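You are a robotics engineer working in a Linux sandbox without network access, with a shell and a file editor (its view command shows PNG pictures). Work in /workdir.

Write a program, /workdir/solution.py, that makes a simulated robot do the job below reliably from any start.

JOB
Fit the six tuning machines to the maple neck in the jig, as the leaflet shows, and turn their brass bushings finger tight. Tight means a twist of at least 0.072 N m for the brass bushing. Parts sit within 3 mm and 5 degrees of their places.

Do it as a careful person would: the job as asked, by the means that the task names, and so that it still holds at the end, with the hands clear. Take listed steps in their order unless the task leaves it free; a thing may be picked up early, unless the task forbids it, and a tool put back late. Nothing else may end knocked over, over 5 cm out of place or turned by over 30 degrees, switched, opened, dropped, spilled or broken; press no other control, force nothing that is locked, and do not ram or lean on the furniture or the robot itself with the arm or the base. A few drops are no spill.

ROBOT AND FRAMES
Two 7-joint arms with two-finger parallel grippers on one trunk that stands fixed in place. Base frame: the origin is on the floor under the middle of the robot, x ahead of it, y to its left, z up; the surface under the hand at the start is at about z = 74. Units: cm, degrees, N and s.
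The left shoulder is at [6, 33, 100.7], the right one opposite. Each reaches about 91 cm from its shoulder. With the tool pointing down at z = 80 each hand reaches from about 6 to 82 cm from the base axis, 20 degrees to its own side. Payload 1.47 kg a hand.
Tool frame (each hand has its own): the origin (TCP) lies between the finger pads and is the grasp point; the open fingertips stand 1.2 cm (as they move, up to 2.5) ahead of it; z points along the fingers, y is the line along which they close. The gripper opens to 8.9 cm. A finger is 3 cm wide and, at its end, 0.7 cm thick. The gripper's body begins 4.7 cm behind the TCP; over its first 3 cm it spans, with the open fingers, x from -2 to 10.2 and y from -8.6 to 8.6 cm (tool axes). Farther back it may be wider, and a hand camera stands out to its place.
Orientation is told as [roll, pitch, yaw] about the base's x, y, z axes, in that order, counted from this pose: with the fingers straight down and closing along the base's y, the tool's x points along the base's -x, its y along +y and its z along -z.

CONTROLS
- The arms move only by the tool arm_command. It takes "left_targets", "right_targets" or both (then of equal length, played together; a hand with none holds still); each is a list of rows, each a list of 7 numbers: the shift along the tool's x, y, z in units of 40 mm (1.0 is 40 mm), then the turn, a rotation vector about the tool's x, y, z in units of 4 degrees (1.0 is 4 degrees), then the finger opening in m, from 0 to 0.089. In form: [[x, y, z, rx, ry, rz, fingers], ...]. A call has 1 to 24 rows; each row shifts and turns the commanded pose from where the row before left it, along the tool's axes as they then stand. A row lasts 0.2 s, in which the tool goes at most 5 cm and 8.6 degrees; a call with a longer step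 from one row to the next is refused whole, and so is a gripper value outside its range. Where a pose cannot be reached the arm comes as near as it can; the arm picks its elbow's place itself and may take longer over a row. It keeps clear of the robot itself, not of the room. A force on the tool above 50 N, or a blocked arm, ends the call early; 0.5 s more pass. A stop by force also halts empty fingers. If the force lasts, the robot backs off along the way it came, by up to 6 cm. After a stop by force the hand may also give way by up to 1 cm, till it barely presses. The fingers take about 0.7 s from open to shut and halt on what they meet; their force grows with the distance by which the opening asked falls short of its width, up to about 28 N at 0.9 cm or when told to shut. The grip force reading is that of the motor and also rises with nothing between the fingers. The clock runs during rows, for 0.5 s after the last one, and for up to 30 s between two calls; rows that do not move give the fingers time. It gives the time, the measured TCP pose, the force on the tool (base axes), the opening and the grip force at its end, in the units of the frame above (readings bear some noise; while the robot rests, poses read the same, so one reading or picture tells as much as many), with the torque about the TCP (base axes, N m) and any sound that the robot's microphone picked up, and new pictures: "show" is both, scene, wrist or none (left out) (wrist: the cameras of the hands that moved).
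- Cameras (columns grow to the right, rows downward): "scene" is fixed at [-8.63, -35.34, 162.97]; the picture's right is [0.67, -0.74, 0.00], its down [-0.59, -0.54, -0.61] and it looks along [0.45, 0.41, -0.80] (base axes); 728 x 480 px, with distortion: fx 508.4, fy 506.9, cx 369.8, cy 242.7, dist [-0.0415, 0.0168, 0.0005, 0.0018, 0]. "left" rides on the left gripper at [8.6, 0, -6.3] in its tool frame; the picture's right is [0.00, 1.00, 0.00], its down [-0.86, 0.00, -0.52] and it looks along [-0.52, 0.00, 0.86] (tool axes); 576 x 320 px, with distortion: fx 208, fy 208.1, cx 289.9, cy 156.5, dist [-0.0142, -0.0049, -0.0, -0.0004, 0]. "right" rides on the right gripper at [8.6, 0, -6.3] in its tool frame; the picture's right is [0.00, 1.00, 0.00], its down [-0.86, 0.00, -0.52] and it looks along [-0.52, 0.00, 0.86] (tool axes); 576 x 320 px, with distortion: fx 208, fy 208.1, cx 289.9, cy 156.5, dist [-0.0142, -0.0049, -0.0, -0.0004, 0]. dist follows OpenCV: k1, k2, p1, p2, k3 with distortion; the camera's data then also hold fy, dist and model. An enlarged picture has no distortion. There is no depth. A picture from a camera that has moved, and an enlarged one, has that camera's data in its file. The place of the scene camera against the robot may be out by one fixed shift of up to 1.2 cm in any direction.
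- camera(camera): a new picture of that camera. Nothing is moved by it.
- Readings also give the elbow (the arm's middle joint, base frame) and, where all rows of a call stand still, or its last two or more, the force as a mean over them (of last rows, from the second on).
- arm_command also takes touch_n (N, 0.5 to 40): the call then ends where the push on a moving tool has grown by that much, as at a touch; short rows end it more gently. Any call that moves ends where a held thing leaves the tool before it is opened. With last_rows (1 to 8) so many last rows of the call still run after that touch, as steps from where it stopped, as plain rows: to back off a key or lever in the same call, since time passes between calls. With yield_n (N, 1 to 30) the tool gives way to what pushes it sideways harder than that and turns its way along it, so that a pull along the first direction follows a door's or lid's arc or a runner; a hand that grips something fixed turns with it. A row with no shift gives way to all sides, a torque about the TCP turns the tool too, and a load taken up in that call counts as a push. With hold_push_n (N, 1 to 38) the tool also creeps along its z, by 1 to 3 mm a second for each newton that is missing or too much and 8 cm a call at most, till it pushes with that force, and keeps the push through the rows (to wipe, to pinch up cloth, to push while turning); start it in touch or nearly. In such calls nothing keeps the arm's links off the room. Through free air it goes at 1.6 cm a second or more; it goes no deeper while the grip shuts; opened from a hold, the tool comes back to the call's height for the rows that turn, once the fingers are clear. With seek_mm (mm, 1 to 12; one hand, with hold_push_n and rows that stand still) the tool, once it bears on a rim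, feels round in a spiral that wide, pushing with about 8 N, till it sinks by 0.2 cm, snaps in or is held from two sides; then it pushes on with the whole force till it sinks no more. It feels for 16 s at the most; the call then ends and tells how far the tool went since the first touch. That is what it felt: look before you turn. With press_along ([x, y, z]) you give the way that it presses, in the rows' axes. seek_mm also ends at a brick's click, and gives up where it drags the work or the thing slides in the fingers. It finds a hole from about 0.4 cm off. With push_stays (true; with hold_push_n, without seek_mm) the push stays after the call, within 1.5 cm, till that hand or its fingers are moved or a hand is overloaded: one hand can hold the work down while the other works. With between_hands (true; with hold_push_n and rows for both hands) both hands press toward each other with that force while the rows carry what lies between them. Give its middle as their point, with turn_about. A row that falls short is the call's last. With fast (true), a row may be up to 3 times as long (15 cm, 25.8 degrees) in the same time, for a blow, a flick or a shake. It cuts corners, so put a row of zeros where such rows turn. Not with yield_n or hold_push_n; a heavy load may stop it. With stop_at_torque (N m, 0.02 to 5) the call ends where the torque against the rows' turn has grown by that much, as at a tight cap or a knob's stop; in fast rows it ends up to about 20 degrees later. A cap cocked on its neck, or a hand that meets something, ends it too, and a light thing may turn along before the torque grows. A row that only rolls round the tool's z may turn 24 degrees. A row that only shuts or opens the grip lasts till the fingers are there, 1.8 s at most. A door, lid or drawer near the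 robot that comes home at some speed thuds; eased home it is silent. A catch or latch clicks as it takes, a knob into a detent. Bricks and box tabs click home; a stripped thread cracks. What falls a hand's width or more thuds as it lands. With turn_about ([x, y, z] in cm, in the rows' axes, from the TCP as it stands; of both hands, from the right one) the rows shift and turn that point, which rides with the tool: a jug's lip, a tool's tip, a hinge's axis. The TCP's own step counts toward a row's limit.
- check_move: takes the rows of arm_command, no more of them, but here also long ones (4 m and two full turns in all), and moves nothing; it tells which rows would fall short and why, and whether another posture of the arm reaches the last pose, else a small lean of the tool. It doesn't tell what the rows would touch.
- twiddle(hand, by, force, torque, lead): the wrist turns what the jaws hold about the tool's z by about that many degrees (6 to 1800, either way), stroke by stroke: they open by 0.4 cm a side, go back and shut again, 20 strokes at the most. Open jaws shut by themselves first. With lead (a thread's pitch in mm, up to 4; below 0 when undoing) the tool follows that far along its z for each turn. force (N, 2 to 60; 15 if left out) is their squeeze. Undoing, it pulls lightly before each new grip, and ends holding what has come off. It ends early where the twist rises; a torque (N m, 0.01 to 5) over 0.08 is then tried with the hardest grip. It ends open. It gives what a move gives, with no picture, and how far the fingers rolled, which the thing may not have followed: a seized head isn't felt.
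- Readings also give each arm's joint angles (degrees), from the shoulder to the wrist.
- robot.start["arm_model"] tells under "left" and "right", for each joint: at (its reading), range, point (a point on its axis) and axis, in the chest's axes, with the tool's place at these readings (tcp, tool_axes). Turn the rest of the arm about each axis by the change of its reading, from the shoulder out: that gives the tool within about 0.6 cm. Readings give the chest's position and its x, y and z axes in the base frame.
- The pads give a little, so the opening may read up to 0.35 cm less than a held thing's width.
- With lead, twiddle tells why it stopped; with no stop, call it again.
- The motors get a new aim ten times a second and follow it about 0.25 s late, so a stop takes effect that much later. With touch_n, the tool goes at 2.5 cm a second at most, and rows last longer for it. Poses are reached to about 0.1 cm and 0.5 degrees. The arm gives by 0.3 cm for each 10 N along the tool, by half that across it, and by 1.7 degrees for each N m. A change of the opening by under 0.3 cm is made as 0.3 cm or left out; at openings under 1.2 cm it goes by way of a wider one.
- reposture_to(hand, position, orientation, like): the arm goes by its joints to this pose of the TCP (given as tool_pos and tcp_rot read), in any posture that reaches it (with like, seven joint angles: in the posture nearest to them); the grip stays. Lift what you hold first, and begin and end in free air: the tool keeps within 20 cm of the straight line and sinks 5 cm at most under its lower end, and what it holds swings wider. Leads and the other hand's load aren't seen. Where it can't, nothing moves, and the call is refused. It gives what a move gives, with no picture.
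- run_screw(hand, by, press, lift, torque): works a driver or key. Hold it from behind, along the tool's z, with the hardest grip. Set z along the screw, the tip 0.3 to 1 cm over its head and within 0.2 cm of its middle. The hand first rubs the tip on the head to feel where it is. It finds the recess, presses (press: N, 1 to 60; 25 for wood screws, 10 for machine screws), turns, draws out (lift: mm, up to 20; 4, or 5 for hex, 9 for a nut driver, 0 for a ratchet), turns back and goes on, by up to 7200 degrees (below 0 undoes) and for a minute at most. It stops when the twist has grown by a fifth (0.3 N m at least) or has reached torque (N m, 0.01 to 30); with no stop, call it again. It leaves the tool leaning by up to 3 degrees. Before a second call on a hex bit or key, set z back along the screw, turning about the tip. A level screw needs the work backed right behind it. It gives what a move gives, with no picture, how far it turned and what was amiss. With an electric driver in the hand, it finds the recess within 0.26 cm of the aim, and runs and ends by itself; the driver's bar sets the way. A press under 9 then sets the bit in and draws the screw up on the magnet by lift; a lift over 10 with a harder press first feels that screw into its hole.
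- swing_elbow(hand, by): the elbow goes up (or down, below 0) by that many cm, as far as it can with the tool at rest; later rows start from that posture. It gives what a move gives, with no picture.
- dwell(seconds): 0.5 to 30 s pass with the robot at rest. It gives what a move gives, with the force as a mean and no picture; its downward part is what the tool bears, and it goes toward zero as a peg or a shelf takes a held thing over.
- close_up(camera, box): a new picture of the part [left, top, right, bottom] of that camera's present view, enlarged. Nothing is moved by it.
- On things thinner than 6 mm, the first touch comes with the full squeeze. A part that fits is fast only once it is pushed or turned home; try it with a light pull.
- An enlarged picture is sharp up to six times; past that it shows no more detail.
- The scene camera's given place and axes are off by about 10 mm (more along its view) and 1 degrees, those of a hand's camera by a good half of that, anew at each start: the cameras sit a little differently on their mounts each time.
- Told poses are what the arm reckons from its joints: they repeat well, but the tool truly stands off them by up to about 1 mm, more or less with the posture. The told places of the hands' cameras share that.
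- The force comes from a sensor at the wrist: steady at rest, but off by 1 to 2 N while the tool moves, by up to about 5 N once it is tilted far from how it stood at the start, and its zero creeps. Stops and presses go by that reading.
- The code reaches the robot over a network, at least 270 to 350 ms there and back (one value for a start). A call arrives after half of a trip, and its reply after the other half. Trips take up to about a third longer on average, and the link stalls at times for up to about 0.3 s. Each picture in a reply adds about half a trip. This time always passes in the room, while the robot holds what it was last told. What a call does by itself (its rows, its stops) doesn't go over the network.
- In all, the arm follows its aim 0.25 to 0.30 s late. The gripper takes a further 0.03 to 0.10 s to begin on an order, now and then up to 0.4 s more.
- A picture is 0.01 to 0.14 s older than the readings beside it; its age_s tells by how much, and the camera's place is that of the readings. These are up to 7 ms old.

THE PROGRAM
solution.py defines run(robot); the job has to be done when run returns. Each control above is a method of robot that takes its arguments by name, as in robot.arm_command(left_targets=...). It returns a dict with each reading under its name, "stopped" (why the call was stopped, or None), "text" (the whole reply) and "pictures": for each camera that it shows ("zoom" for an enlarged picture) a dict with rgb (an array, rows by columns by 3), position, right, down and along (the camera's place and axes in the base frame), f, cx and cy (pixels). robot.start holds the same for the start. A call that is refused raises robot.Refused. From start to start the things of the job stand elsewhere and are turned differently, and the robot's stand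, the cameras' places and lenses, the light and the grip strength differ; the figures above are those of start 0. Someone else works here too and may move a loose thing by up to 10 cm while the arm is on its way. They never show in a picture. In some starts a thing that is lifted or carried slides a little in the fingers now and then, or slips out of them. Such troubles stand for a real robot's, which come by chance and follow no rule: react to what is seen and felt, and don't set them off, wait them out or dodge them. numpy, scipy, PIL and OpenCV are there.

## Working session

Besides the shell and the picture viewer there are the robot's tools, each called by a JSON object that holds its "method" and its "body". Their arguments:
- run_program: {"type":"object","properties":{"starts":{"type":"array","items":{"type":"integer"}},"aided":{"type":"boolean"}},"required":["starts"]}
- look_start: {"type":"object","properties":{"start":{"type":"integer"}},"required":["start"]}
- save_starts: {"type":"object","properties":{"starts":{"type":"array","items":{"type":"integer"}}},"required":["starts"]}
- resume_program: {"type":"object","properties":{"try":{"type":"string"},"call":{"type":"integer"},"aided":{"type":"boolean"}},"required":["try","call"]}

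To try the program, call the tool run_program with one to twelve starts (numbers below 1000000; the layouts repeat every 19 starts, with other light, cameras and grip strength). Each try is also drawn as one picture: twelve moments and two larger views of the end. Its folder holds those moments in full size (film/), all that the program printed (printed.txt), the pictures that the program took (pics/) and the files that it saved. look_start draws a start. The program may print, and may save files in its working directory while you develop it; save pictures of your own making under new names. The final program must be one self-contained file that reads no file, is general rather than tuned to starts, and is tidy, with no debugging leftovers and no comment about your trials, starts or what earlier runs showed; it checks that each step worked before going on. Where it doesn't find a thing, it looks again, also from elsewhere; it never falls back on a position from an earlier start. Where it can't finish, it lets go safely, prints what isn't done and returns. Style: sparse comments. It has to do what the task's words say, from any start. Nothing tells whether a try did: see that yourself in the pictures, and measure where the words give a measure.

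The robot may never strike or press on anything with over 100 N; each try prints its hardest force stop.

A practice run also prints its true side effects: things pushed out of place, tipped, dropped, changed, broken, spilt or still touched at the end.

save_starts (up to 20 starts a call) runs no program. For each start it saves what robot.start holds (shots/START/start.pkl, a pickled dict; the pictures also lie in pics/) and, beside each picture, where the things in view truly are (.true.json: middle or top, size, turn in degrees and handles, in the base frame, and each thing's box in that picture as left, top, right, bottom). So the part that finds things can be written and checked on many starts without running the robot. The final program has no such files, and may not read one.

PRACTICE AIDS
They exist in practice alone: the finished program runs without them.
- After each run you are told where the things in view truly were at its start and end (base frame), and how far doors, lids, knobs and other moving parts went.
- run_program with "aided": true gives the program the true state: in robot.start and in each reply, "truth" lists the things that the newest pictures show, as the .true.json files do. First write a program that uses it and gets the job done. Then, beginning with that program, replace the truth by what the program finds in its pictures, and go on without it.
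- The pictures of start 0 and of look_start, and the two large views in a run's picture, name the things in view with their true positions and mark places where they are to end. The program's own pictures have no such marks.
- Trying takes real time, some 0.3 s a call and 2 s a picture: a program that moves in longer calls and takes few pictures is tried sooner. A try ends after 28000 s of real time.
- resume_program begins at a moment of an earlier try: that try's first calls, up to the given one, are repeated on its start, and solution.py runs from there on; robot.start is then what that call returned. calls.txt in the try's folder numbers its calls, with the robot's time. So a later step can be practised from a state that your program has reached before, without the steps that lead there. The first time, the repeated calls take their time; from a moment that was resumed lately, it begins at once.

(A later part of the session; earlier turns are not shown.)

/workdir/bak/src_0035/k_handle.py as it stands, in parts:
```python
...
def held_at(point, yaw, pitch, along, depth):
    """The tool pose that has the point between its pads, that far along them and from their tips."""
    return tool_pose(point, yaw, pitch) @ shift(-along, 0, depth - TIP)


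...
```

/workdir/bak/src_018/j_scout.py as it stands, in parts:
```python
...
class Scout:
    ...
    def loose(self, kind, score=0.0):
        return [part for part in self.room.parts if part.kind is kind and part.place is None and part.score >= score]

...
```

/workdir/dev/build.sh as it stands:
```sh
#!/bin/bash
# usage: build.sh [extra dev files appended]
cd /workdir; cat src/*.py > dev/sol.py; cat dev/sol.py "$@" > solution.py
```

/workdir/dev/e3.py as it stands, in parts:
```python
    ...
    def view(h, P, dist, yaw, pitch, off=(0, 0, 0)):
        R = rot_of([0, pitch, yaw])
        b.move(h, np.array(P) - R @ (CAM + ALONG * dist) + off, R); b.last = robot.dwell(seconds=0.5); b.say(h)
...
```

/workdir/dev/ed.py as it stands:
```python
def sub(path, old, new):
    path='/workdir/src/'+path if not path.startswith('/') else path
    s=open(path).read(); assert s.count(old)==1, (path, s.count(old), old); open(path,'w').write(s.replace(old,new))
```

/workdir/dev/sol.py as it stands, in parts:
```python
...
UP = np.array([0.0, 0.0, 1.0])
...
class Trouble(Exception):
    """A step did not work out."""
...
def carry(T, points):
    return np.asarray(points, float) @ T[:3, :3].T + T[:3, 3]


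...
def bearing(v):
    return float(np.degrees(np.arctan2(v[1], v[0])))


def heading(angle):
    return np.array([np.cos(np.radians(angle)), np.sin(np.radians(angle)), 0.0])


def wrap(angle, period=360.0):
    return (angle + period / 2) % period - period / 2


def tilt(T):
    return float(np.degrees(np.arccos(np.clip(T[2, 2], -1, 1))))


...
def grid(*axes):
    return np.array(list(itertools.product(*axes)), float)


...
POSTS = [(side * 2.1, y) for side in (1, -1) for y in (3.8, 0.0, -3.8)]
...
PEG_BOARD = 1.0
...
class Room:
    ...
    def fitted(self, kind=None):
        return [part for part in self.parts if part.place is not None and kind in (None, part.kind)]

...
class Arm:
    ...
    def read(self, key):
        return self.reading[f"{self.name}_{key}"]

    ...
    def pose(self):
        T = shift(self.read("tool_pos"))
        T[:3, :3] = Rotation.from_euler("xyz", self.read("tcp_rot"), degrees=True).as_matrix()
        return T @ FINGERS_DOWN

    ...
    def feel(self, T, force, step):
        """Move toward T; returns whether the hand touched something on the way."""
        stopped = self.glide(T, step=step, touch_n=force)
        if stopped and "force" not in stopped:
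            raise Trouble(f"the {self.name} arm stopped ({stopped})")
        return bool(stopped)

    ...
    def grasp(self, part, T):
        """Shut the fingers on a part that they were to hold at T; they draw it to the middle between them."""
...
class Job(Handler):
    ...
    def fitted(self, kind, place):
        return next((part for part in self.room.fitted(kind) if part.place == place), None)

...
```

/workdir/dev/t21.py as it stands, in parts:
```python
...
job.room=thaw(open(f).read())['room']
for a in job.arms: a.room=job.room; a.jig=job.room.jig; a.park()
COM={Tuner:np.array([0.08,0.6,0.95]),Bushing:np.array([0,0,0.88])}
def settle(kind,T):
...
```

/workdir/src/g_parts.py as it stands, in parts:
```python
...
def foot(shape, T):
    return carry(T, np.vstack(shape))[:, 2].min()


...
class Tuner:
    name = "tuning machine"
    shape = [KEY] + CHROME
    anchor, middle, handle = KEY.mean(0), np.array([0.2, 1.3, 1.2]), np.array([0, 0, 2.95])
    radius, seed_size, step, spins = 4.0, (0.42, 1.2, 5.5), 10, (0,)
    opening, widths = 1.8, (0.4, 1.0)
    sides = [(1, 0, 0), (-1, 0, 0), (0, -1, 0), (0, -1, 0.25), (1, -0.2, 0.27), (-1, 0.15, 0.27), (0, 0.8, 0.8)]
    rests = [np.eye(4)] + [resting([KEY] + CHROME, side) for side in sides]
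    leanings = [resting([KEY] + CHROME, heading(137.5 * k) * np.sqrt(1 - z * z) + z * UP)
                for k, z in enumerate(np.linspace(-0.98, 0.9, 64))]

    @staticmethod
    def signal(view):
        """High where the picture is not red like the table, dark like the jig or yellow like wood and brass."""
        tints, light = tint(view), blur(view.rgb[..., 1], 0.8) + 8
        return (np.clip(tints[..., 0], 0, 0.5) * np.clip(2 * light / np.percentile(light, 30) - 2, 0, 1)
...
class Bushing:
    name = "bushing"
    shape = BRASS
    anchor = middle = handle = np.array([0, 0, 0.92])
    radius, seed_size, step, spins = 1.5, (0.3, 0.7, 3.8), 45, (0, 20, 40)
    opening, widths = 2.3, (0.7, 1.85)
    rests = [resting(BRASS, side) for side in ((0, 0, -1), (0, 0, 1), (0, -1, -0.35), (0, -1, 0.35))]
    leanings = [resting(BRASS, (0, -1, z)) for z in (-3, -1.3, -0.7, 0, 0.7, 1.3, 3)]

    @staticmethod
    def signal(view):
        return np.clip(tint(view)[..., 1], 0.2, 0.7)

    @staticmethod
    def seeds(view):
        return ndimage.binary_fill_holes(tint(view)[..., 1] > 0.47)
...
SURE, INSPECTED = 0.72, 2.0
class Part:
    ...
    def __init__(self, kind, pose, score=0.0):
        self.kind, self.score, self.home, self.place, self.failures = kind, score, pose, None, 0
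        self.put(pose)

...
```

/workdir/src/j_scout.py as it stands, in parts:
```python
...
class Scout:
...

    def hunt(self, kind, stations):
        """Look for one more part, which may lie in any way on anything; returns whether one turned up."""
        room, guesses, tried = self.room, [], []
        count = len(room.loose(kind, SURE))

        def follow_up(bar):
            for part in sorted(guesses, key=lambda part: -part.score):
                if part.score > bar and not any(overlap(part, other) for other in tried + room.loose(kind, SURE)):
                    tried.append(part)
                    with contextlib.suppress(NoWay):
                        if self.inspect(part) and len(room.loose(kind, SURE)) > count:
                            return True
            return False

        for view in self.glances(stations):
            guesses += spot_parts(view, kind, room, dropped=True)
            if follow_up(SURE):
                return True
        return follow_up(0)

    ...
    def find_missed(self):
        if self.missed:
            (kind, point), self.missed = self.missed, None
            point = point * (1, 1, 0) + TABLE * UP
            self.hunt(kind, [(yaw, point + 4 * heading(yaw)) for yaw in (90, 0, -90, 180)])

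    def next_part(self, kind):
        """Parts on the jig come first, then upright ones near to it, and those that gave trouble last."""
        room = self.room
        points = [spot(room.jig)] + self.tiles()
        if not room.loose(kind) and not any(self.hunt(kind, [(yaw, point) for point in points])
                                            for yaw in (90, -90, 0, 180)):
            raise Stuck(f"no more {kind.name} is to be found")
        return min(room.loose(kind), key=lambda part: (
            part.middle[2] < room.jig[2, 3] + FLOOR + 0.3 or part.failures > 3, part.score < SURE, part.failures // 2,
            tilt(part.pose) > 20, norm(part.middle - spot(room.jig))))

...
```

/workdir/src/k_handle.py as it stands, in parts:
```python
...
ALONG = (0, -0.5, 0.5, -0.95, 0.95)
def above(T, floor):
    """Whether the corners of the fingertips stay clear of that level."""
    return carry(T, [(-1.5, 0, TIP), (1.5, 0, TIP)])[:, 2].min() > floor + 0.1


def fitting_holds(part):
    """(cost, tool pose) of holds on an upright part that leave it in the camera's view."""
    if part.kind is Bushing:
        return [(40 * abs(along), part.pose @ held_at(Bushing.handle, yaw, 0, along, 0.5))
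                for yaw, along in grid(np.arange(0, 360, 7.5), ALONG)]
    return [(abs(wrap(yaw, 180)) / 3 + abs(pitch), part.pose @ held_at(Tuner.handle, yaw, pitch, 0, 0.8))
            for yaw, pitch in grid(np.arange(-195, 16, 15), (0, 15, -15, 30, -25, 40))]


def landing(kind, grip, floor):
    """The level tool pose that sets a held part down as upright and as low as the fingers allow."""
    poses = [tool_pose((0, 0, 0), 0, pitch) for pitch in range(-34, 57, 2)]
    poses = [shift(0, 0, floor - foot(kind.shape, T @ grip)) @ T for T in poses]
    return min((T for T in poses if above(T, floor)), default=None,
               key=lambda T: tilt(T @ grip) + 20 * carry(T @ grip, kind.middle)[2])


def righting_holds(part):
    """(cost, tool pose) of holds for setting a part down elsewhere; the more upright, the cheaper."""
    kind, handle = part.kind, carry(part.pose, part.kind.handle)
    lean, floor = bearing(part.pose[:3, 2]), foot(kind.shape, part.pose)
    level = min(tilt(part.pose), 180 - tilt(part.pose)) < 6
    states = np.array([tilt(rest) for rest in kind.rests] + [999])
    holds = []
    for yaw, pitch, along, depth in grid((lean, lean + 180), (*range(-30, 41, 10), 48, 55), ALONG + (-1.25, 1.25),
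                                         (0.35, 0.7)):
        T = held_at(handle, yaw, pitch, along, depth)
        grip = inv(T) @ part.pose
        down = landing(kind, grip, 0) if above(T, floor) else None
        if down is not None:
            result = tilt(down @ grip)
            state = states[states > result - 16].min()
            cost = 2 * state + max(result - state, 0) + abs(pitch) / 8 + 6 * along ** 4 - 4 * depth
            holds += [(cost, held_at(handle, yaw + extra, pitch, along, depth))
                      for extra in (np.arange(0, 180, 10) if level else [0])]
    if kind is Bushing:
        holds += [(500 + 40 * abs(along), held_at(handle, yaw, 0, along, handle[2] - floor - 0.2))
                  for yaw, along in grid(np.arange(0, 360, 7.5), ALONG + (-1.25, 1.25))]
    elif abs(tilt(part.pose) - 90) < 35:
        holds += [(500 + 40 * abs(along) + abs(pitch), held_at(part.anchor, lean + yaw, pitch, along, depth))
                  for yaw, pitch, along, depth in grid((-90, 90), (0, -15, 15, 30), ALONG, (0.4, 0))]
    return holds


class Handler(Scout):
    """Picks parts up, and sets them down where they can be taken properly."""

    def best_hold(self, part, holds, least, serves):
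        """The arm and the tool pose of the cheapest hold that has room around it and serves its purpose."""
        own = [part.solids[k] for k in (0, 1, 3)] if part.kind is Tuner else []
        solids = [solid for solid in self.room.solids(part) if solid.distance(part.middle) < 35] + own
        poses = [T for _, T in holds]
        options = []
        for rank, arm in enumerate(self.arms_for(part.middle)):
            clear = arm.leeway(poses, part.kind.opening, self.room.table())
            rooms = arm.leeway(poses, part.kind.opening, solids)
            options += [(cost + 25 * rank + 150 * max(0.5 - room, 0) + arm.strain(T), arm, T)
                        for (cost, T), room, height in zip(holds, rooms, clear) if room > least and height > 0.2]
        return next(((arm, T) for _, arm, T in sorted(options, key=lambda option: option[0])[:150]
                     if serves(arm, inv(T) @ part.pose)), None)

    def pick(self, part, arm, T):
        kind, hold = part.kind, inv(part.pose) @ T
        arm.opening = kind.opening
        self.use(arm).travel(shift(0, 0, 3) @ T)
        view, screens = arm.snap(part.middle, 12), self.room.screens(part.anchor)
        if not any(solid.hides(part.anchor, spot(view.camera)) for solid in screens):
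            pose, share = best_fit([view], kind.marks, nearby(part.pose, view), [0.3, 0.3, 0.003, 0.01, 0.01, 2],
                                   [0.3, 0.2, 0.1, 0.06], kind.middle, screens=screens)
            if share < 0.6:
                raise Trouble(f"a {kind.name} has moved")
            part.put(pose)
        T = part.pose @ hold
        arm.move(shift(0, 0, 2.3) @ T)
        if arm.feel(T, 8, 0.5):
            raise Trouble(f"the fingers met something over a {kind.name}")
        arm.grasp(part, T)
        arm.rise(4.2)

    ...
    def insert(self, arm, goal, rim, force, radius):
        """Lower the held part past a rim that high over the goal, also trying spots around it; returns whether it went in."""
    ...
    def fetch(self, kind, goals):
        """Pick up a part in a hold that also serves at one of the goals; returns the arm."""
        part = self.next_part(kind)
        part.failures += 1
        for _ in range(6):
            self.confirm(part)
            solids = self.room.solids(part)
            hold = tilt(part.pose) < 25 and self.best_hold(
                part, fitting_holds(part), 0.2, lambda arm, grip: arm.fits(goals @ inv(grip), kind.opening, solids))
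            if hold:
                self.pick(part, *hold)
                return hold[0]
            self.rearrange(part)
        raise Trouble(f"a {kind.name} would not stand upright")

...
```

View /tmp/m.png

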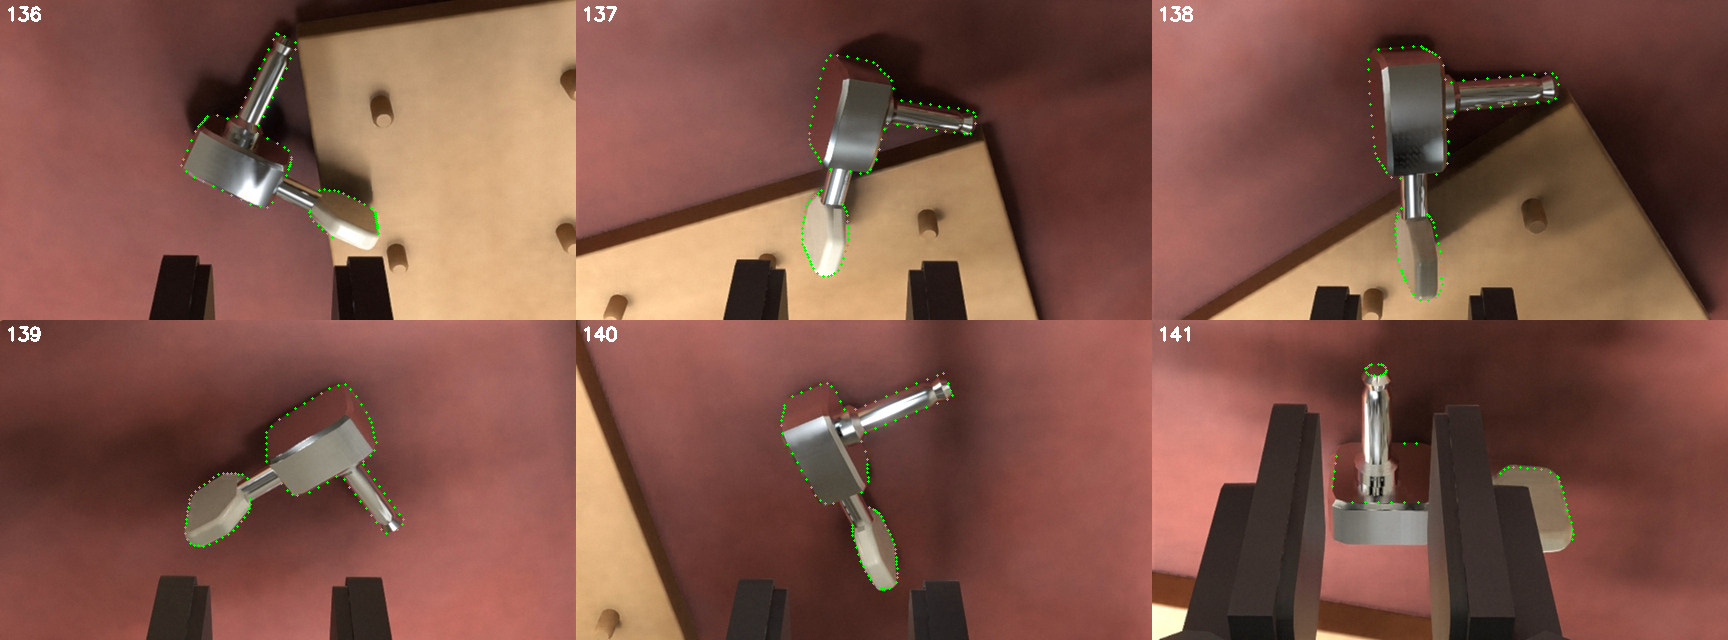

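```bash
cd /workdir && python - <<'E'
import sys,re; sys.path.insert(0,'dev')
from ed import sub
s=open('src/k_handle.py').read()
a=s.index('def fitting_holds('); b=s.index('def landing(')
s=s[:a]+'''def fitting_holds(part, floor):
    """(cost, tool pose) of holds on an upright part that leave it in the camera's view."""
    if part.kind is Tuner:
        return [(abs(wrap(yaw, 180)) / 3 + abs(pitch), part.pose @ held_at(Tuner.handle, yaw, pitch, 0, 0.8))
                for yaw, pitch in grid(np.arange(-195, 16, 15), (0, 15, -15, 30, -25, 40))]
    # On the peg board the fingertips keep above the pegs, and take the hexagon instead of the flange.
    among_pegs = abs(part.pose[2, 3] - floor - PEG_BOARD) < 0.4
    return [(cost + 40 * abs(along), part.pose @ held_at(Bushing.handle, yaw, 0, along, depth))
            for cost, step, depth in ((90 * among_pegs, 7.5, 0.5), (30, 60, -0.13))
            for yaw, along in grid(np.arange(0, 360, step), ALONG)]


'''+s[b:]
a=s.index('def righting_holds('); b=s.index('class Handler')
s=s[:a]+'''def righting_holds(part):
    """(cost, tool pose) of holds for setting a part down elsewhere; the more upright, the cheaper."""
    kind, lean, floor = part.kind, bearing(part.pose[:3, 2]), foot(part.kind.shape, part.pose)
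    level = min(tilt(part.pose), 180 - tilt(part.pose)) < 6
    states = np.array([tilt(rest) for rest in kind.rests] + [999])
    holds = []
    for (height, depth), yaw, pitch, along in itertools.product(
            kind.bites, (lean, lean + 180), (*range(-30, 41, 10), 48, 55), ALONG + (-1.25, 1.25)):
        handle = carry(part.pose, height * UP)
        T = held_at(handle, yaw, pitch, along, depth)
        grip = inv(T) @ part.pose
        down = landing(kind, grip, 0) if above(T, floor) else None
        if down is not None:
            result = tilt(down @ grip)
            state = states[states > result - kind.recovery].min()
            cost = 2 * state + max(result - state, 0) / 2 + abs(pitch) / 8 + 6 * along ** 4 - 12 * depth
            holds += [(cost, held_at(handle, yaw + extra, pitch, along, depth))
                      for extra in (np.arange(0, 180, 15) if level else [0])]
    if kind is Bushing:
        others = grid(np.arange(0, 360, 10), (0, -20, 20, 35), ALONG + (-1.25, 1.25), (0.35, 0.55))
    elif abs(tilt(part.pose) - 90) < 35:
        others = grid((lean - 90, lean + 90), (0, -15, 15, 30), ALONG, (0, 0.4))
    else:
        others = []
    holds += [(500 + 40 * abs(along) + abs(pitch) - 30 * depth, held_at(part.anchor, yaw, pitch, along, depth))
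              for yaw, pitch, along, depth in others]
    return [(cost, T) for cost, T in holds if above(T, floor)]


'''+s[b:]
s=s.replace('''        poses = [T for _, T in holds]
        options = []
''','''        poses = np.array([T for _, T in holds]).reshape(-1, 4, 4)
        costs = np.array([cost for cost, _ in holds]) + sum(
            200 * ((poses[:, :3, 1] @ T[:3, 1]) * (poses[:, :3, 2] @ T[:3, 2])) ** 12 for T in part.failed_holds)
        options = []
''')
s=s.replace("for (cost, T), room, height in zip(holds, rooms, clear)","for cost, T, room, height in zip(costs, poses, rooms, clear)")
s=s.replace('''        if arm.feel(T, 8, 0.5):
            raise Trouble(f"the fingers met something over a {kind.name}")
        arm.grasp(part, T)
''','''        part.failed_holds.append(T)
        if arm.feel(T, 8, 0.5):
            raise Trouble(f"the fingers met something over a {kind.name}")
        arm.grasp(part, T)
        part.failed_holds.clear()
''')
s=s.replace("part, fitting_holds(part), 0.2, lambda","part, fitting_holds(part, self.room.jig[2, 3]), 0.2,\n                lambda")
open('src/k_handle.py','w').write(s)
sub('g_parts.py','''    opening, widths = 1.8, (0.4, 1.0)
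''','''    opening, widths = 1.8, (0.4, 1.0)
    bites, recovery = ((2.95, 0.62), (2.95, 0.82), (2.2, 0.6)), 36
''')
sub('g_parts.py','''    opening, widths = 2.3, (0.7, 1.85)
''','''    opening, widths = 2.3, (0.7, 1.85)
    bites, recovery = ((0.92, 0.35), (0.92, 0.7)), 16
''')
sub('g_parts.py','''self.kind, self.score, self.home, self.place, self.failures = kind, score, pose, None, 0
''','''self.kind, self.score, self.home, self.place = kind, score, pose, None
        self.failures, self.failed_holds = 0, []
''')
sub('j_scout.py','''    def hunt(self, kind, stations):
        """Look for one more part, which may lie in any way on anything; returns whether one turned up."""
        room, guesses, tried = self.room, [], []
        count = len(room.loose(kind, SURE))
''','''    def hunt(self, kind, stations, wanted):
        """Look for parts that may lie in any way on anything; returns whether that many loose ones are known."""
        room, guesses, tried = self.room, [], []
''')
sub('j_scout.py','len(room.loose(kind, SURE)) > count','len(room.loose(kind, SURE)) >= wanted')
sub('j_scout.py','''            self.hunt(kind, [(yaw, point + 4 * heading(yaw)) for yaw in (90, 0, -90, 180)])''','''            self.hunt(kind, [(yaw, point + 4 * heading(yaw)) for yaw in (90, 0, -90, 180)],
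                      len(POSTS) - len(self.room.fitted(kind)))''')
sub('j_scout.py','for point in points])\n','for point in points], 1)\n')
E
dev/build.sh; cd dev; sed -i "s/^for a in job.arms: a.room=job.room; a.jig=job.room.jig; a.park()/for p in job.room.parts: p.failed_holds=[]\nfor a in job.arms: a.room=job.room; a.jig=job.room.jig; a.park()/; s/np.array(\[0.08,0.6,0.95\])/np.array([0.09,0.7,0.78])/" t21.py; (python t21.py 027_start200 1 22 > /tmp/o1 & python t21.py 027_start196 2 22 > /tmp/o2; wait); cat /tmp/o1; echo; cat /tmp/o2
```

```text
t [ 70. -18.] 141 NONE 1s
t [ 70. -36.] 104 (r key 0>56 t98) 90 (r -0.50 0>56 t34) 0 1s
b [ 48. -18.] 68 (r -0.95 0>56 t12) 0 3s
b [ 49. -14.] 180 (r -0.95 0>56 t124) 109 (r -0.95 0>56 t53) 68 (r -0.95 0>56 t12) 0 7s
b [30.  0.] 68 (l -0.95 0>56 t12) 0 2s
t [ 31. -34.] 106 (r -0.53 0>56 t50) 0 0s
b [32. 10.] 68 (r -0.95 0>56 t12) 0 2s
b [ 57. -31.] 68 (r -0.95 0>56 t12) 0 2s
b [ 26. -22.] 68 (r -0.95 0>56 t12) 0 2s
t [ 48. -26.] 90 (r -0.50 0>56 t34) 0 1s
t [ 33. -31.] 90 (r -0.50 0>56 t34) 0 1s
t [ 49. -21.] 105 (r -0.53 0>56 t49) 0 0s
b [ 32. -20.] 68 (l -0.95 0>56 t12) 0 2s
t [ 45. -28.] 90 (r -0.50 0>56 t34) 0 1s
b [ 44. -17.] 68 (r -0.95 0>56 t12) 0 2s
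b [ 29. -22.] 68 (r -0.95 0>56 t12) 0 2s
b [ 52. -12.] 180 (r -0.95 0>56 t124) 109 (r -0.95 0>56 t53) 68 (r -0.95 0>56 t12) 0 7s
b [ 48. -22.] 90 (r 0.50 -10>8 t72) 68 (r -0.95 0>56 t12) 0 5s
b [ 55. -33.] 68 (r -0.95 0>56 t12) 0 2s
t [ 69. -34.] 105 (r -0.53 0>56 t49) 0 0s
t [ 34. -39.] 90 (r -0.50 0>56 t34) 0 1s
b [33. -1.] 109 (r -1.25 0>-6 t103) 109 (r -0.95 0>56 t53) 68 (r -0.95 0>56 t12) 0 7s

b [ 40. -26.] 68 (r -0.95 0>56 t12) 0 3s
t [ 60. -25.] 105 (r 0.53 0>-34 t71) 90 (r -0.50 0>56 t34) 0 2s
t [ 60. -28.] 90 (r -0.00 0>56 t34) 0 2s
t [ 50. -20.] 90 (l 0.21 -10>-34 t66) 90 (r -0.50 0>56 t34) 0 3s
b [30. -5.] 109 (r -0.95 0>56 t53) 68 (r 0.95 -20>-34 t54) 68 (r -0.95 0>56 t12) 0 8s
t [ 47. -28.] 90 (r -0.50 -10>56 t24) 0 2s
b [33. -5.] 180 (r -0.95 0>56 t124) 109 (r 0.95 -20>-34 t95) 90 (r 0.00 -10>10 t70) 68 (r -0.95 0>56 t12) 0 10s
t [ 41. -21.] 90 (l -1.25 0>56 t34) 0 1s
b [ 37. -24.] 109 (r 0.95 0>-34 t75) 68 (r -0.95 0>56 t12) 0 5s
b [ 30. -16.] 68 (r -0.95 0>56 t12) 0 3s
t [ 45. -19.] 105 (r -0.52 0>56 t49) 0 1s
t [ 41. -20.] 106 (r -0.53 0>56 t50) 0 1s
t [ 43. -34.] 104 (r key 0>56 t98) 90 (r key 0>0 t90) 90 (r -0.50 -10>56 t24) 0 4s
t [ 39. -40.] 90 (r 0.50 0>-34 t56) 0 1s
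t [ 60. -29.] 90 (r 0.50 0>-34 t56) 54 (r -0.50 -20>34 t0) 0 3s
t [ 46. -27.] 90 (l -0.00 0>56 t34) 0 1s
b [ 20. -22.] 90 (r 0.95 -20>-34 t76) 68 (r -0.95 0>56 t12) 0 5s
b [ 42. -25.] 68 (r -0.95 0>56 t12) 0 4s
t [ 44. -32.] 90 (r -0.50 0>56 t34) 0 2s
b [ 41. -25.] 68 (r -0.95 0>56 t12) 0 3s
b [31. -6.] 68 (r -0.95 0>56 t12) 0 3s
b [ 21. -22.] 68 (l 0.95 0>8 t60) 68 (r -0.95 0>56 t12) 0 5s
```

```bash
cd /workdir && ls && wc -l src/*.py && ls dev && cat dev/build.sh && ls runs 2>/dev/null | tail
```

```text
bak
dev
pics
runs
shots
solution.py
src
start0
  105 src/a_base.py
   71 src/b_shapes.py
  295 src/c_view.py
   31 src/d_jig.py
  142 src/e_room.py
  318 src/f_arm.py
   39 src/g_neck.py
  241 src/g_parts.py
  189 src/j_scout.py
  210 src/k_handle.py
  332 src/l_job.py
 1973 total
build.sh
c1.py
c2.py
data.py
drop.py
e1.py
e2.py
e3.py
e4.py
e5.py
e6.py
e7.py
e8.py
ed.py
layouts.py
lg.sh
lib.py
m1.py
m2.py
m3.py
m4.py
m5.py
m6.py
m_left0.npy
m_right0.npy
mock.py
mont.py
n1.py
quick.py
show.py
sol.py
spy.py
st.py
t1.py
t10.py
t11.py
t12.py
t13.py
t14.py
t15.py
t16.py
t17.py
t18.py
t19.py
t2.py
t20.py
t21.py
t3.py
t4.py
t5.py
t6.py
t7.py
t8.py
t9.py
vis.py
#!/bin/bash
# usage: build.sh [extra dev files appended]
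cd /workdir; cat src/*.py > dev/sol.py; cat dev/sol.py "$@" > solution.py
025_start198
025_start207
026_start193
026_start217
027_start196
027_start200
028_start197
028_start208
029_start195
029_start215
```

```bash
cd /workdir && cat src/a_base.py src/b_shapes.py src/c_view.py
```

```text
"""Fit six tuning machines to a guitar neck in its jig and turn their bushings finger tight.

Lengths are in cm and angles in degrees. Poses are 4 x 4 matrices in the base frame.
"""
import collections
import contextlib
import itertools

import cv2
import numpy as np
from numpy.linalg import inv, norm
from scipy import ndimage
from scipy.spatial import ConvexHull
from scipy.spatial.transform import Rotation

TABLE = 74.0
UP = np.array([0.0, 0.0, 1.0])
FINGERS_DOWN = np.diag([-1.0, 1.0, -1.0, 1.0])


class Trouble(Exception):
    """A step did not work out."""


class NoWay(Trouble):
    """An arm cannot get to where it is wanted."""


class Stuck(Exception):
    """The job cannot go on."""


# ---------------------------------------------------------------- poses

def shift(x, y=0.0, z=0.0):
    T = np.eye(4)
    T[:3, 3] = x if np.ndim(x) else (x, y, z)
    return T


def turn(x, y=0.0, z=0.0):
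    T = np.eye(4)
    T[:3, :3] = cv2.Rodrigues(np.radians(np.array(x if np.ndim(x) else (x, y, z), float)))[0]
    return T


def yawed(angle):
    return turn(0, 0, angle)


def nudge(six):
    return shift(six[:3]) @ turn(six[3:6])


def carry(T, points):
    return np.asarray(points, float) @ T[:3, :3].T + T[:3, 3]


def spot(T):
    return T[:3, 3].copy()


def attitude(T):
    return shift(-T[:3, 3]) @ T


def rotvec(T):
    return Rotation.from_matrix(T[:3, :3]).as_rotvec(degrees=True)


def unit(v):
    return v / np.maximum(norm(v, axis=-1, keepdims=True), 1e-9)


def bearing(v):
    return float(np.degrees(np.arctan2(v[1], v[0])))


def heading(angle):
    return np.array([np.cos(np.radians(angle)), np.sin(np.radians(angle)), 0.0])


def wrap(angle, period=360.0):
    return (angle + period / 2) % period - period / 2


def tilt(T):
    return float(np.degrees(np.arccos(np.clip(T[2, 2], -1, 1))))


def swing(a, b):
    """The shortest turn that takes direction a to direction b."""
    axis = np.cross(a, b)
    return turn(unit(axis) * np.degrees(np.arctan2(norm(axis), np.dot(a, b))))


def grid(*axes):
    return np.array(list(itertools.product(*axes)), float)


def tool_pose(point, yaw, pitch=0.0):
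    """A positive pitch raises the camera's side of the hand."""
    return shift(point) @ yawed(yaw) @ turn(0, pitch, 0) @ FINGERS_DOWN


# ---------------------------------------------------------------- shapes of the things

def at_height(outline, z):
    return np.c_[outline, np.full(len(outline), z)]


def ring(radius, z, n=20):
    angles = np.arange(n) * 2 * np.pi / n
    return at_height(radius * np.c_[np.cos(angles), np.sin(angles)], z)


def prism(outline, low, high):
    return np.vstack([at_height(outline[:, :2], low), at_height(outline[:, :2], high)])


def mirrored(half):
    half = np.array(half, float)
    return np.vstack([half, half[::-1] * (-1, 1)])


def rectangle(x0, x1, y0, y1):
    return np.array([[x0, y0], [x1, y0], [x1, y1], [x0, y1]], float)


# Jig: origin on the table under the middle of the pockets, x toward the leaflet, y toward the heel.
FLOOR, CHAMFER, PLATE_TOP, BED = 2.4, 2.88, 3.0, 3.6
PLATE = rectangle(-7.5, 7.5, -7.0, 6.8)
POSTS = [(side * 2.1, y) for side in (1, -1) for y in (3.8, 0.0, -3.8)]
POCKET = np.array([[-1.04, -1.045], [1.44, -1.045], [1.44, -0.848], [2.107, -0.848], [2.107, -1.697],
                   [4.245, -1.697], [4.245, 0.893], [2.107, 0.893], [2.107, 0.044], [1.44, 0.044],
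                   [1.44, 1.045], [-1.04, 1.045]])
POCKETS = [POCKET * np.sign(x) + (x, y) for x, y in POSTS]
SEATS = [shift(x, y, FLOOR) @ yawed(-90 * np.sign(x)) for x, y in POSTS]
JIG = [prism(PLATE, 0, PLATE_TOP), prism(rectangle(-4.6, 4.6, 6, 51), 0, 1.2),
       prism(rectangle(-4.3, 4.3, 43, 50), 0, BED), prism(rectangle(-3.8, 3.8, 46.1, 47.3), 0, 7.7)]

# Leaflet: origin under the middle of its lower edge, x toward its back.
SHEET = np.array([[0, -21, 0], [0, 21, 0], [13.4, 21, 26.5], [13.4, -21, 26.5]], float)
LEAFLET = [np.vstack([SHEET, at_height(rectangle(13.4, 19.3, -21, 21), 0), SHEET + (0.6, 0, 0)])]

# Tuning machine: origin under the post, y toward the key.
POST_TOP = 3.8
CASE = mirrored([[0.665, -0.91], [0.9, -0.675], [0.9, 1.055], [0.665, 1.29]])
KEY_OUTLINE = mirrored([[0.52, 2.29], [1.095, 2.87], [1.02, 3.72], [0.78, 3.97]]) + (0.39, 0)
KEY = np.vstack([prism(KEY_OUTLINE, 0.44, 0.7),
                 prism((KEY_OUTLINE - (0.39, 3.2)) * 0.88 + (0.39, 3.2), 0.29, 0.85)])
CHROME = [np.vstack([prism(CASE, 0, 1.2), prism(CASE * 1.08, 0.1, 1.1)]),
          prism(ring(0.3, 0, 10), 1.2, POST_TOP),
          ring(0.22, 0, 8)[:, [0, 2, 1]].repeat(2, 0) + np.tile([[0.39, 1.3, 0.6], [0.39, 2.3, 0.6]], (8, 1))]

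# Bushing: origin in the end of the shank, z toward the hexagon, x toward one of its corners.
FLANGE_FOOT, FLANGE_TOP, BUSHING_TOP, FLATS, PITCH = 0.84, 1.0, 1.5, 1.2, 0.1
HEXAGON = ring(0.697, BUSHING_TOP, 6)
BRASS = [prism(ring(0.43, 0), 0, FLANGE_FOOT), prism(ring(0.777, 0, 28), FLANGE_FOOT, FLANGE_TOP),
         prism(HEXAGON, FLANGE_TOP, BUSHING_TOP)]

# Neck: origin under the middle of the holes, y toward the heel.
HEAD_TOP, BOARD_TOP, NECK_END, BALANCE = 1.4, 2.5, 49.8, 23.3
HEAD = mirrored([[1.4, -6.89], [3.6, -5.79], [3.3, 5.79], [2.27, 8.11]])
BOARD = mirrored([[2.15, 8.4], [2.7, NECK_END]])
HOLE = ring(0.537, HEAD_TOP, 10)
NECK = [prism(HEAD, 0, HEAD_TOP), prism(BOARD * (1.02, 1), 0, BOARD_TOP + 0.2)]

PEG_BOARD = 1.0

# The hand behind its fingers, as (low corner, high corner) in the tool frame.
HAND = np.array([[(-2.2, -5.3, -8), (2.2, 5.3, -4.7)], [(-4, -5.3, -16), (4, 5.3, -7.2)],
                 [(-6, -2.2, -12), (-2, 2.2, -7.4)], [(7.6, -2.4, -9.6), (10.8, 2.4, -5.6)],
                 [(8, -2.4, -9.6), (12.2, 2.4, -6.8)], [(3, -1.5, -13), (9, 1.5, -8)],
                 [(-4.6, -4.6, -30), (4.6, 4.6, -14)]], float)

# ---------------------------------------------------------------- pictures

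CAMERA = (8.6, 0, -6.3)


def fingertip(opening):
    """How far the fingertips stand ahead of the TCP."""
    return float(np.interp(opening, [0, 0.6, 2, 3.5, 5, 7, 8.9], [2.42, 2.46, 2.5, 2.42, 2.25, 1.85, 1.2]))


def finger_boxes(opening):
    """(low corner, high corner) of the parts of both fingers, in the tool frame."""
    half, tip = opening / 2, fingertip(opening)
    one = [((-1.5, half, tip - 6), (1.5, half + 0.7, tip)),
           ((-1.5, half, tip - 6), (1.5, half + 1.45, tip - 2.4)),
           ((-1.9, half + 0.3, tip - 9), (1.9, half + 4.1, tip - 5.0))]
    other = [((a[0], -b[1], a[2]), (b[0], -a[1], b[2])) for a, b in one]
    return np.array(one + other)


def camera_pose(picture):
    u, _, vt = np.linalg.svd(np.stack([picture["right"], picture["down"], picture["along"]], 1))
    T = shift(picture["position"])
    T[:3, :3] = u @ vt
    return T


class View:
    """A picture from a hand camera, with the place it was taken from."""

    def __init__(self, picture, eye, opening):
        self.picture, self.eye, self.opening = picture, eye, opening
        self.rgb = picture["rgb"].astype(np.float32)
        self.told = shift(-eye.offset) @ camera_pose(picture)
        self.tool = self.told @ inv(eye.mount)

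    @property
    def camera(self):
        return self.told @ nudge(self.eye.error)

    def pixels(self, local):
        p = self.picture
        depth = np.maximum(local[..., 2], 0.5)
        x, y = local[..., 0] / depth, local[..., 1] / depth
        if "dist" in p:
            k1, k2, p1, p2, k3 = p["dist"]
            r2 = np.minimum(x * x + y * y, 3.5)
            gain = 1 + r2 * (k1 + r2 * (k2 + r2 * k3))
            x, y = (x * gain + 2 * p1 * x * y + p2 * (r2 + 2 * x * x),
                    y * gain + 2 * p2 * x * y + p1 * (r2 + 2 * y * y))
        return np.stack([p["cx"] + p["f"] * x, p["cy"] + p.get("fy", p["f"]) * y], -1)

    def project(self, points):
        return self.pixels(carry(inv(self.camera), points))

    def ray(self, pixel):
        p, local = self.picture, np.array([0.0, 0.0, 1.0])
        for _ in range(6):
            local[:2] += (pixel - self.pixels(local)) / p["f"]
        return self.camera[:3, :3] @ unit(local)

    def scale(self, point):
        """Pixels for each cm at that point."""
        return self.picture["f"] / max(carry(inv(self.camera), point)[2], 1.0)

    def shows(self, points, margin=0.1):
        """Which of the points lie in the picture and not behind a finger."""
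        uv = self.project(points)
        rows, columns = self.rgb.shape[:2]
        seen = (uv[..., 0] > 2) & (uv[..., 0] < columns - 3) & (uv[..., 1] > 2) & (uv[..., 1] < rows - 3)
        start = carry(inv(self.tool), spot(self.camera))
        way = carry(inv(self.tool), points) - start + 1e-9
        for low, high in finger_boxes(self.opening):
            a, b = (low - margin - start) / way, (high + margin - start) / way
            enter, leave = np.minimum(a, b).max(-1), np.maximum(a, b).min(-1)
            seen &= ~((enter < leave) & (enter < 1))
        return seen

    def sample(self, points, image=None):
        uv = self.project(points).astype(np.float32)
        return cv2.remap(self.rgb if image is None else image, uv[..., 0], uv[..., 1], cv2.INTER_LINEAR,
                         borderMode=cv2.BORDER_REPLICATE)


class Eye:
    """A hand camera: its told mount in the tool frame, and how far the true one is from that."""

    def __init__(self, picture, tool):
        self.lens = {key: value for key, value in picture.items() if key != "rgb"}
        self.rows, self.columns = picture["rgb"].shape[:2]
        self.mount = shift(CAMERA) @ attitude(inv(tool) @ camera_pose(picture))
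        self.offset = picture["position"] - carry(tool, CAMERA)
        self.error = np.zeros(6)
        self.table = None

    def compare(self, picture, tool):
        """Keep a running mean of how far the told places of camera and tool disagree."""
        self.offset = 0.8 * self.offset + 0.2 * (picture["position"] - carry(tool, CAMERA))

    def box(self, tool, point, width):
        """The part of the picture that spans that width around a point."""
        x, y, depth = carry(inv(tool @ self.mount @ nudge(self.error)), point)
        size = np.array([self.columns, self.rows])
        half = size / 2 * np.clip(width * self.lens["f"] / depth / self.columns, 1 / 6, 1)
        middle = np.array([self.lens["cx"], self.lens["cy"]]) + self.lens["f"] * np.array([x, y]) / depth
        middle = np.clip(middle, half, size - half)
        return [int(round(v)) for v in (*(middle - half), *(middle + half))]


class Chart:
    """A grid of cells on the xy plane of a pose; rows run along its x."""

    def __init__(self, T, xs, ys, cell):
        self.T, self.cell, self.corner = T, cell, np.array([xs[0], ys[0]], float)
        x, y = np.meshgrid(np.arange(xs[0], xs[1], cell), np.arange(ys[0], ys[1], cell), indexing="ij")
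        self.local = np.stack([x, y, 0 * x], -1)
        self.points = carry(T, self.local)
        self.shape = x.shape

    def point(self, row, column):
        return carry(self.T, np.r_[self.corner + self.cell * np.array([row, column]), 0])

    def fill(self, outline, value=1.0, image=None):
        image = np.zeros(self.shape, np.float32) if image is None else image
        corners = ((np.asarray(outline)[:, :2] - self.corner) / self.cell)[:, ::-1]
        return cv2.fillPoly(image, [np.round(corners * 16).astype(np.int32)], value, shift=4)


def blur(image, sigma):
    return cv2.GaussianBlur(image, (0, 0), sigma)


def chroma(rgb):
    """log(green / red) and log(green / blue); a colour cast only offsets them."""
    logs = np.log(rgb + 8.0)
    return np.stack([logs[..., 1] - logs[..., 0], logs[..., 1] - logs[..., 2]], -1)


def correlation(laid, seen, pattern, area):
    """How well a pattern, within its area, correlates with the seen cells around each cell."""
    def slide(a, b):
        return cv2.filter2D(a, -1, b, borderType=cv2.BORDER_CONSTANT)

    laid, pattern = (laid - (laid * seen).sum() / (seen.sum() + 1)) * seen, pattern * area
    count = np.maximum(slide(seen, area), 1)
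    s, t = slide(laid, area), slide(seen, pattern)
    spread = (np.maximum(slide(laid ** 2, area) - s * s / count, 0.003 * count)
              * np.maximum(slide(seen, pattern ** 2) - t * t / count, 0.003 * count))
    return (slide(laid, pattern) - s * t / count) / np.sqrt(spread) * np.sqrt(count / area.sum())


def best_match(view, chart, image, draw, angles, radius, screens=()):
    """Where a drawn pattern best correlates with a view laid on the chart: (score, pose)."""
    laid = view.sample(chart.points, image)
    seen = view.shows(chart.points, 0.5).astype(np.float32)
    for solid in screens:
        seen[solid.hides(chart.points - 1.5 * UP, spot(view.camera), 0.3)] = 0
    stamp = Chart(np.eye(4), (-radius, radius + 1e-6), (-radius, radius + 1e-6), chart.cell)
    best = (0.0, None)
    for angle in angles:
        pattern, area = draw(stamp, yawed(angle))
        score = correlation(laid, seen, blur(pattern, 1.0), area)
        row, column = np.unravel_index(score.argmax(), score.shape)
        if score[row, column] > best[0]:
            best = (float(score[row, column]), shift(chart.point(row, column)) @ attitude(chart.T) @ yawed(angle))
    return best


# ---------------------------------------------------------------- fitting outlines to edges

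ANY_EDGE, LIGHT_INSIDE, DARK_INSIDE, RED_INSIDE, RED_OUTSIDE, YELLOW_INSIDE = range(6)


def marks_on(loop, kind, spacing, inset=0.0):
    """Rows of (point, tangent, inward direction, kind of edge) along a closed loop."""
    loop = np.asarray(loop, float)
    ahead = np.roll(loop, -1, 0)
    axis = unit(np.cross(loop - loop.mean(0), ahead - loop.mean(0)).sum(0))
    rows, run = [], 0.0
    for a, b in zip(loop, ahead):
        length = norm(b - a) - 2 * inset
        count = int((run + length) / spacing) - int(run / spacing) if length > 0 else 0
        run += max(length, 0)
        along = unit(b - a)
        for k in range(count):
            rows.append(np.r_[a + along * (inset + length * (k + 0.5) / count), along, np.cross(axis, along), kind])
    return np.array(rows).reshape(-1, 10)


def flatten(points, eye):
    """Points as seen from the eye, on a plane square to the line of sight."""
    look = unit(points.mean(0) - eye) if points.ndim > 1 else unit(points - eye)
    local = (points - eye) @ swing(UP, look)[:3, :3]
    return (local[:, :2] / local[:, 2:]).astype(np.float32)


def silhouette(solid, eye):
    return solid[cv2.convexHull(flatten(solid, eye) * 1000, returnPoints=False)[:, 0]]


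def covered(points, solid, eye, margin=0.03):
    """Which points appear inside the outline of a convex solid, or within the margin of it."""
    flat = flatten(np.vstack([solid, points]), eye) * float(norm(solid.mean(0) - eye))
    hull = cv2.convexHull(flat[:len(solid)])
    return np.array([cv2.pointPolygonTest(hull, (float(u), float(v)), True) > -margin
                     for u, v in flat[len(solid):]], bool)


def find_edges(view, T, marks, reach):
    """For each mark in view: its point, the nearby edge's pixel, the normal there and whether there is one."""
    points = carry(T, marks[:, :3])
    seen = view.shows(points)
    marks, points = marks[seen], points[seen]
    if len(marks) == 0:
        return np.zeros((0, 3)), np.zeros((0, 2)), np.zeros((0, 2)), np.zeros(0, bool)
    uv = view.project(points)
    tangent = unit(view.project(points + 0.01 * marks[:, 3:6] @ T[:3, :3].T) - uv)
    inward = view.project(points + 0.01 * marks[:, 6:9] @ T[:3, :3].T) - uv
    normal = np.c_[-tangent[:, 1], tangent[:, 0]]
    normal *= np.where((normal * inward).sum(1) < 0, -1, 1)[:, None]
    span = max(reach * view.scale(points.mean(0)), 2.0)
    steps = np.arange(-np.ceil(span) - 2, np.ceil(span) + 2.1, 0.5)
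    lines = uv[:, None] + normal[:, None] * steps[None, :, None]
    profile = 0
    for side in (-1, 0, 1):
        q = (lines + side * tangent[:, None]).astype(np.float32)
        profile = profile + cv2.remap(view.rgb, q[..., 0], q[..., 1], cv2.INTER_CUBIC,
                                      borderMode=cv2.BORDER_REPLICATE) / 3
    slope = 2 * ndimage.gaussian_filter1d(profile, 1.6, axis=1, order=1)
    level = profile.mean(1, keepdims=True) + 8
    yellow = (slope[..., 1] / level[..., 1] - slope[..., 2] / level[..., 2]) * level[..., 1]
    strengths = np.stack([norm(slope, axis=2) / 1.5, slope.mean(2), -slope.mean(2), slope[..., 0], -slope[..., 0], yellow])
    strength = strengths[marks[:, 9].astype(int), np.arange(len(marks))]
    peak = (strength >= np.roll(strength, 1, 1)) & (strength >= np.roll(strength, -1, 1)) & (abs(steps) <= span)
    worth = np.where(peak, np.sqrt(np.maximum(strength, 0)) * np.exp(-0.5 * (steps / span) ** 2), 0)
    at = np.clip(worth.argmax(1), 1, len(steps) - 2)
    before, top, after = (strength[np.arange(len(marks)), at + k] for k in (-1, 0, 1))
    offset = steps[at] + 0.5 * np.clip(0.5 * (before - after) / np.minimum(before - 2 * top + after, -1e-6), -1, 1)
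    found = (worth.max(1) > 0) & (top > 1.2 + 0.012 * profile.mean((1, 2)))
    return marks[:, :3], uv + normal * offset[:, None], normal, found


def fit(views, marks_of, T, slack, reaches, about=(0, 0, 0), eye=None, axes=np.eye(4), screens=()):
    """Move a thing's pose until its marks lie on edges in all views: (pose, share of marks that do).

    slack says how far it may shift along and turn about the axes; with eye, the camera's mount is fitted too.
    """
    pivot = shift(carry(T, about)) @ attitude(axes)
    relative = inv(pivot) @ T
    slack = np.r_[slack, [0.6] * 6 if eye else []]
    values = np.r_[np.zeros(6), eye.error if eye else []]

    def moved(x):
        return pivot @ nudge(x) @ relative

    def edges(view, pose, reach):
        camera = spot(view.camera)
        marks = marks_of(carry(inv(pose), camera))
        for solid in screens:
            marks = marks[~solid.hides(carry(pose, marks[:, :3]), camera, solid.margin)]
        return find_edges(view, pose, marks, reach)

    def misses(x, found):
        pose = moved(x)
        if eye:
            eye.error = x[6:]
        return np.concatenate([((view.project(carry(pose, points)) - edge) * normal).sum(1)[ok]
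                               for view, (points, edge, normal, ok) in zip(views, found)])

    share = 0.0
    scale = np.mean([view.scale(spot(pivot)) for view in views])
    for reach in reaches:
        found = [edges(view, moved(values), reach) for view in views]
        for _ in range(4):
            miss = misses(values, found)
            if len(miss) < 12:
                return T, 0.0
            weight = 1 / (1 + (miss / max(0.5, reach * scale / 3)) ** 2)
            slopes = np.stack([(misses(values + 1e-3 * step, found) - miss) / 1e-3 for step in np.eye(len(values))], 1)
            weighted = slopes.T * weight / max(1.0, reach * scale / 3) ** 2
            values = values - np.linalg.solve(weighted @ slopes + np.diag(1 / slack ** 2),
                                              weighted @ miss + values / slack ** 2)
        share = (abs(misses(values, found)) < max(1.0, 0.04 * scale)).sum() / sum(len(f[3]) for f in found)
    return moved(values), float(share)


def best_fit(views, marks_of, starts, *arguments, **options):
    return max((fit(views, marks_of, T, *arguments, **options) for T in starts), key=lambda found: found[1])


def nearby(T, view):
    """The pose, and the same a little nearer to the camera and farther from it."""
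    return [shift(step * unit((spot(view.camera) - spot(T)) * (1, 1, 0))) @ T for step in (0, -0.15, 0.15)]
```

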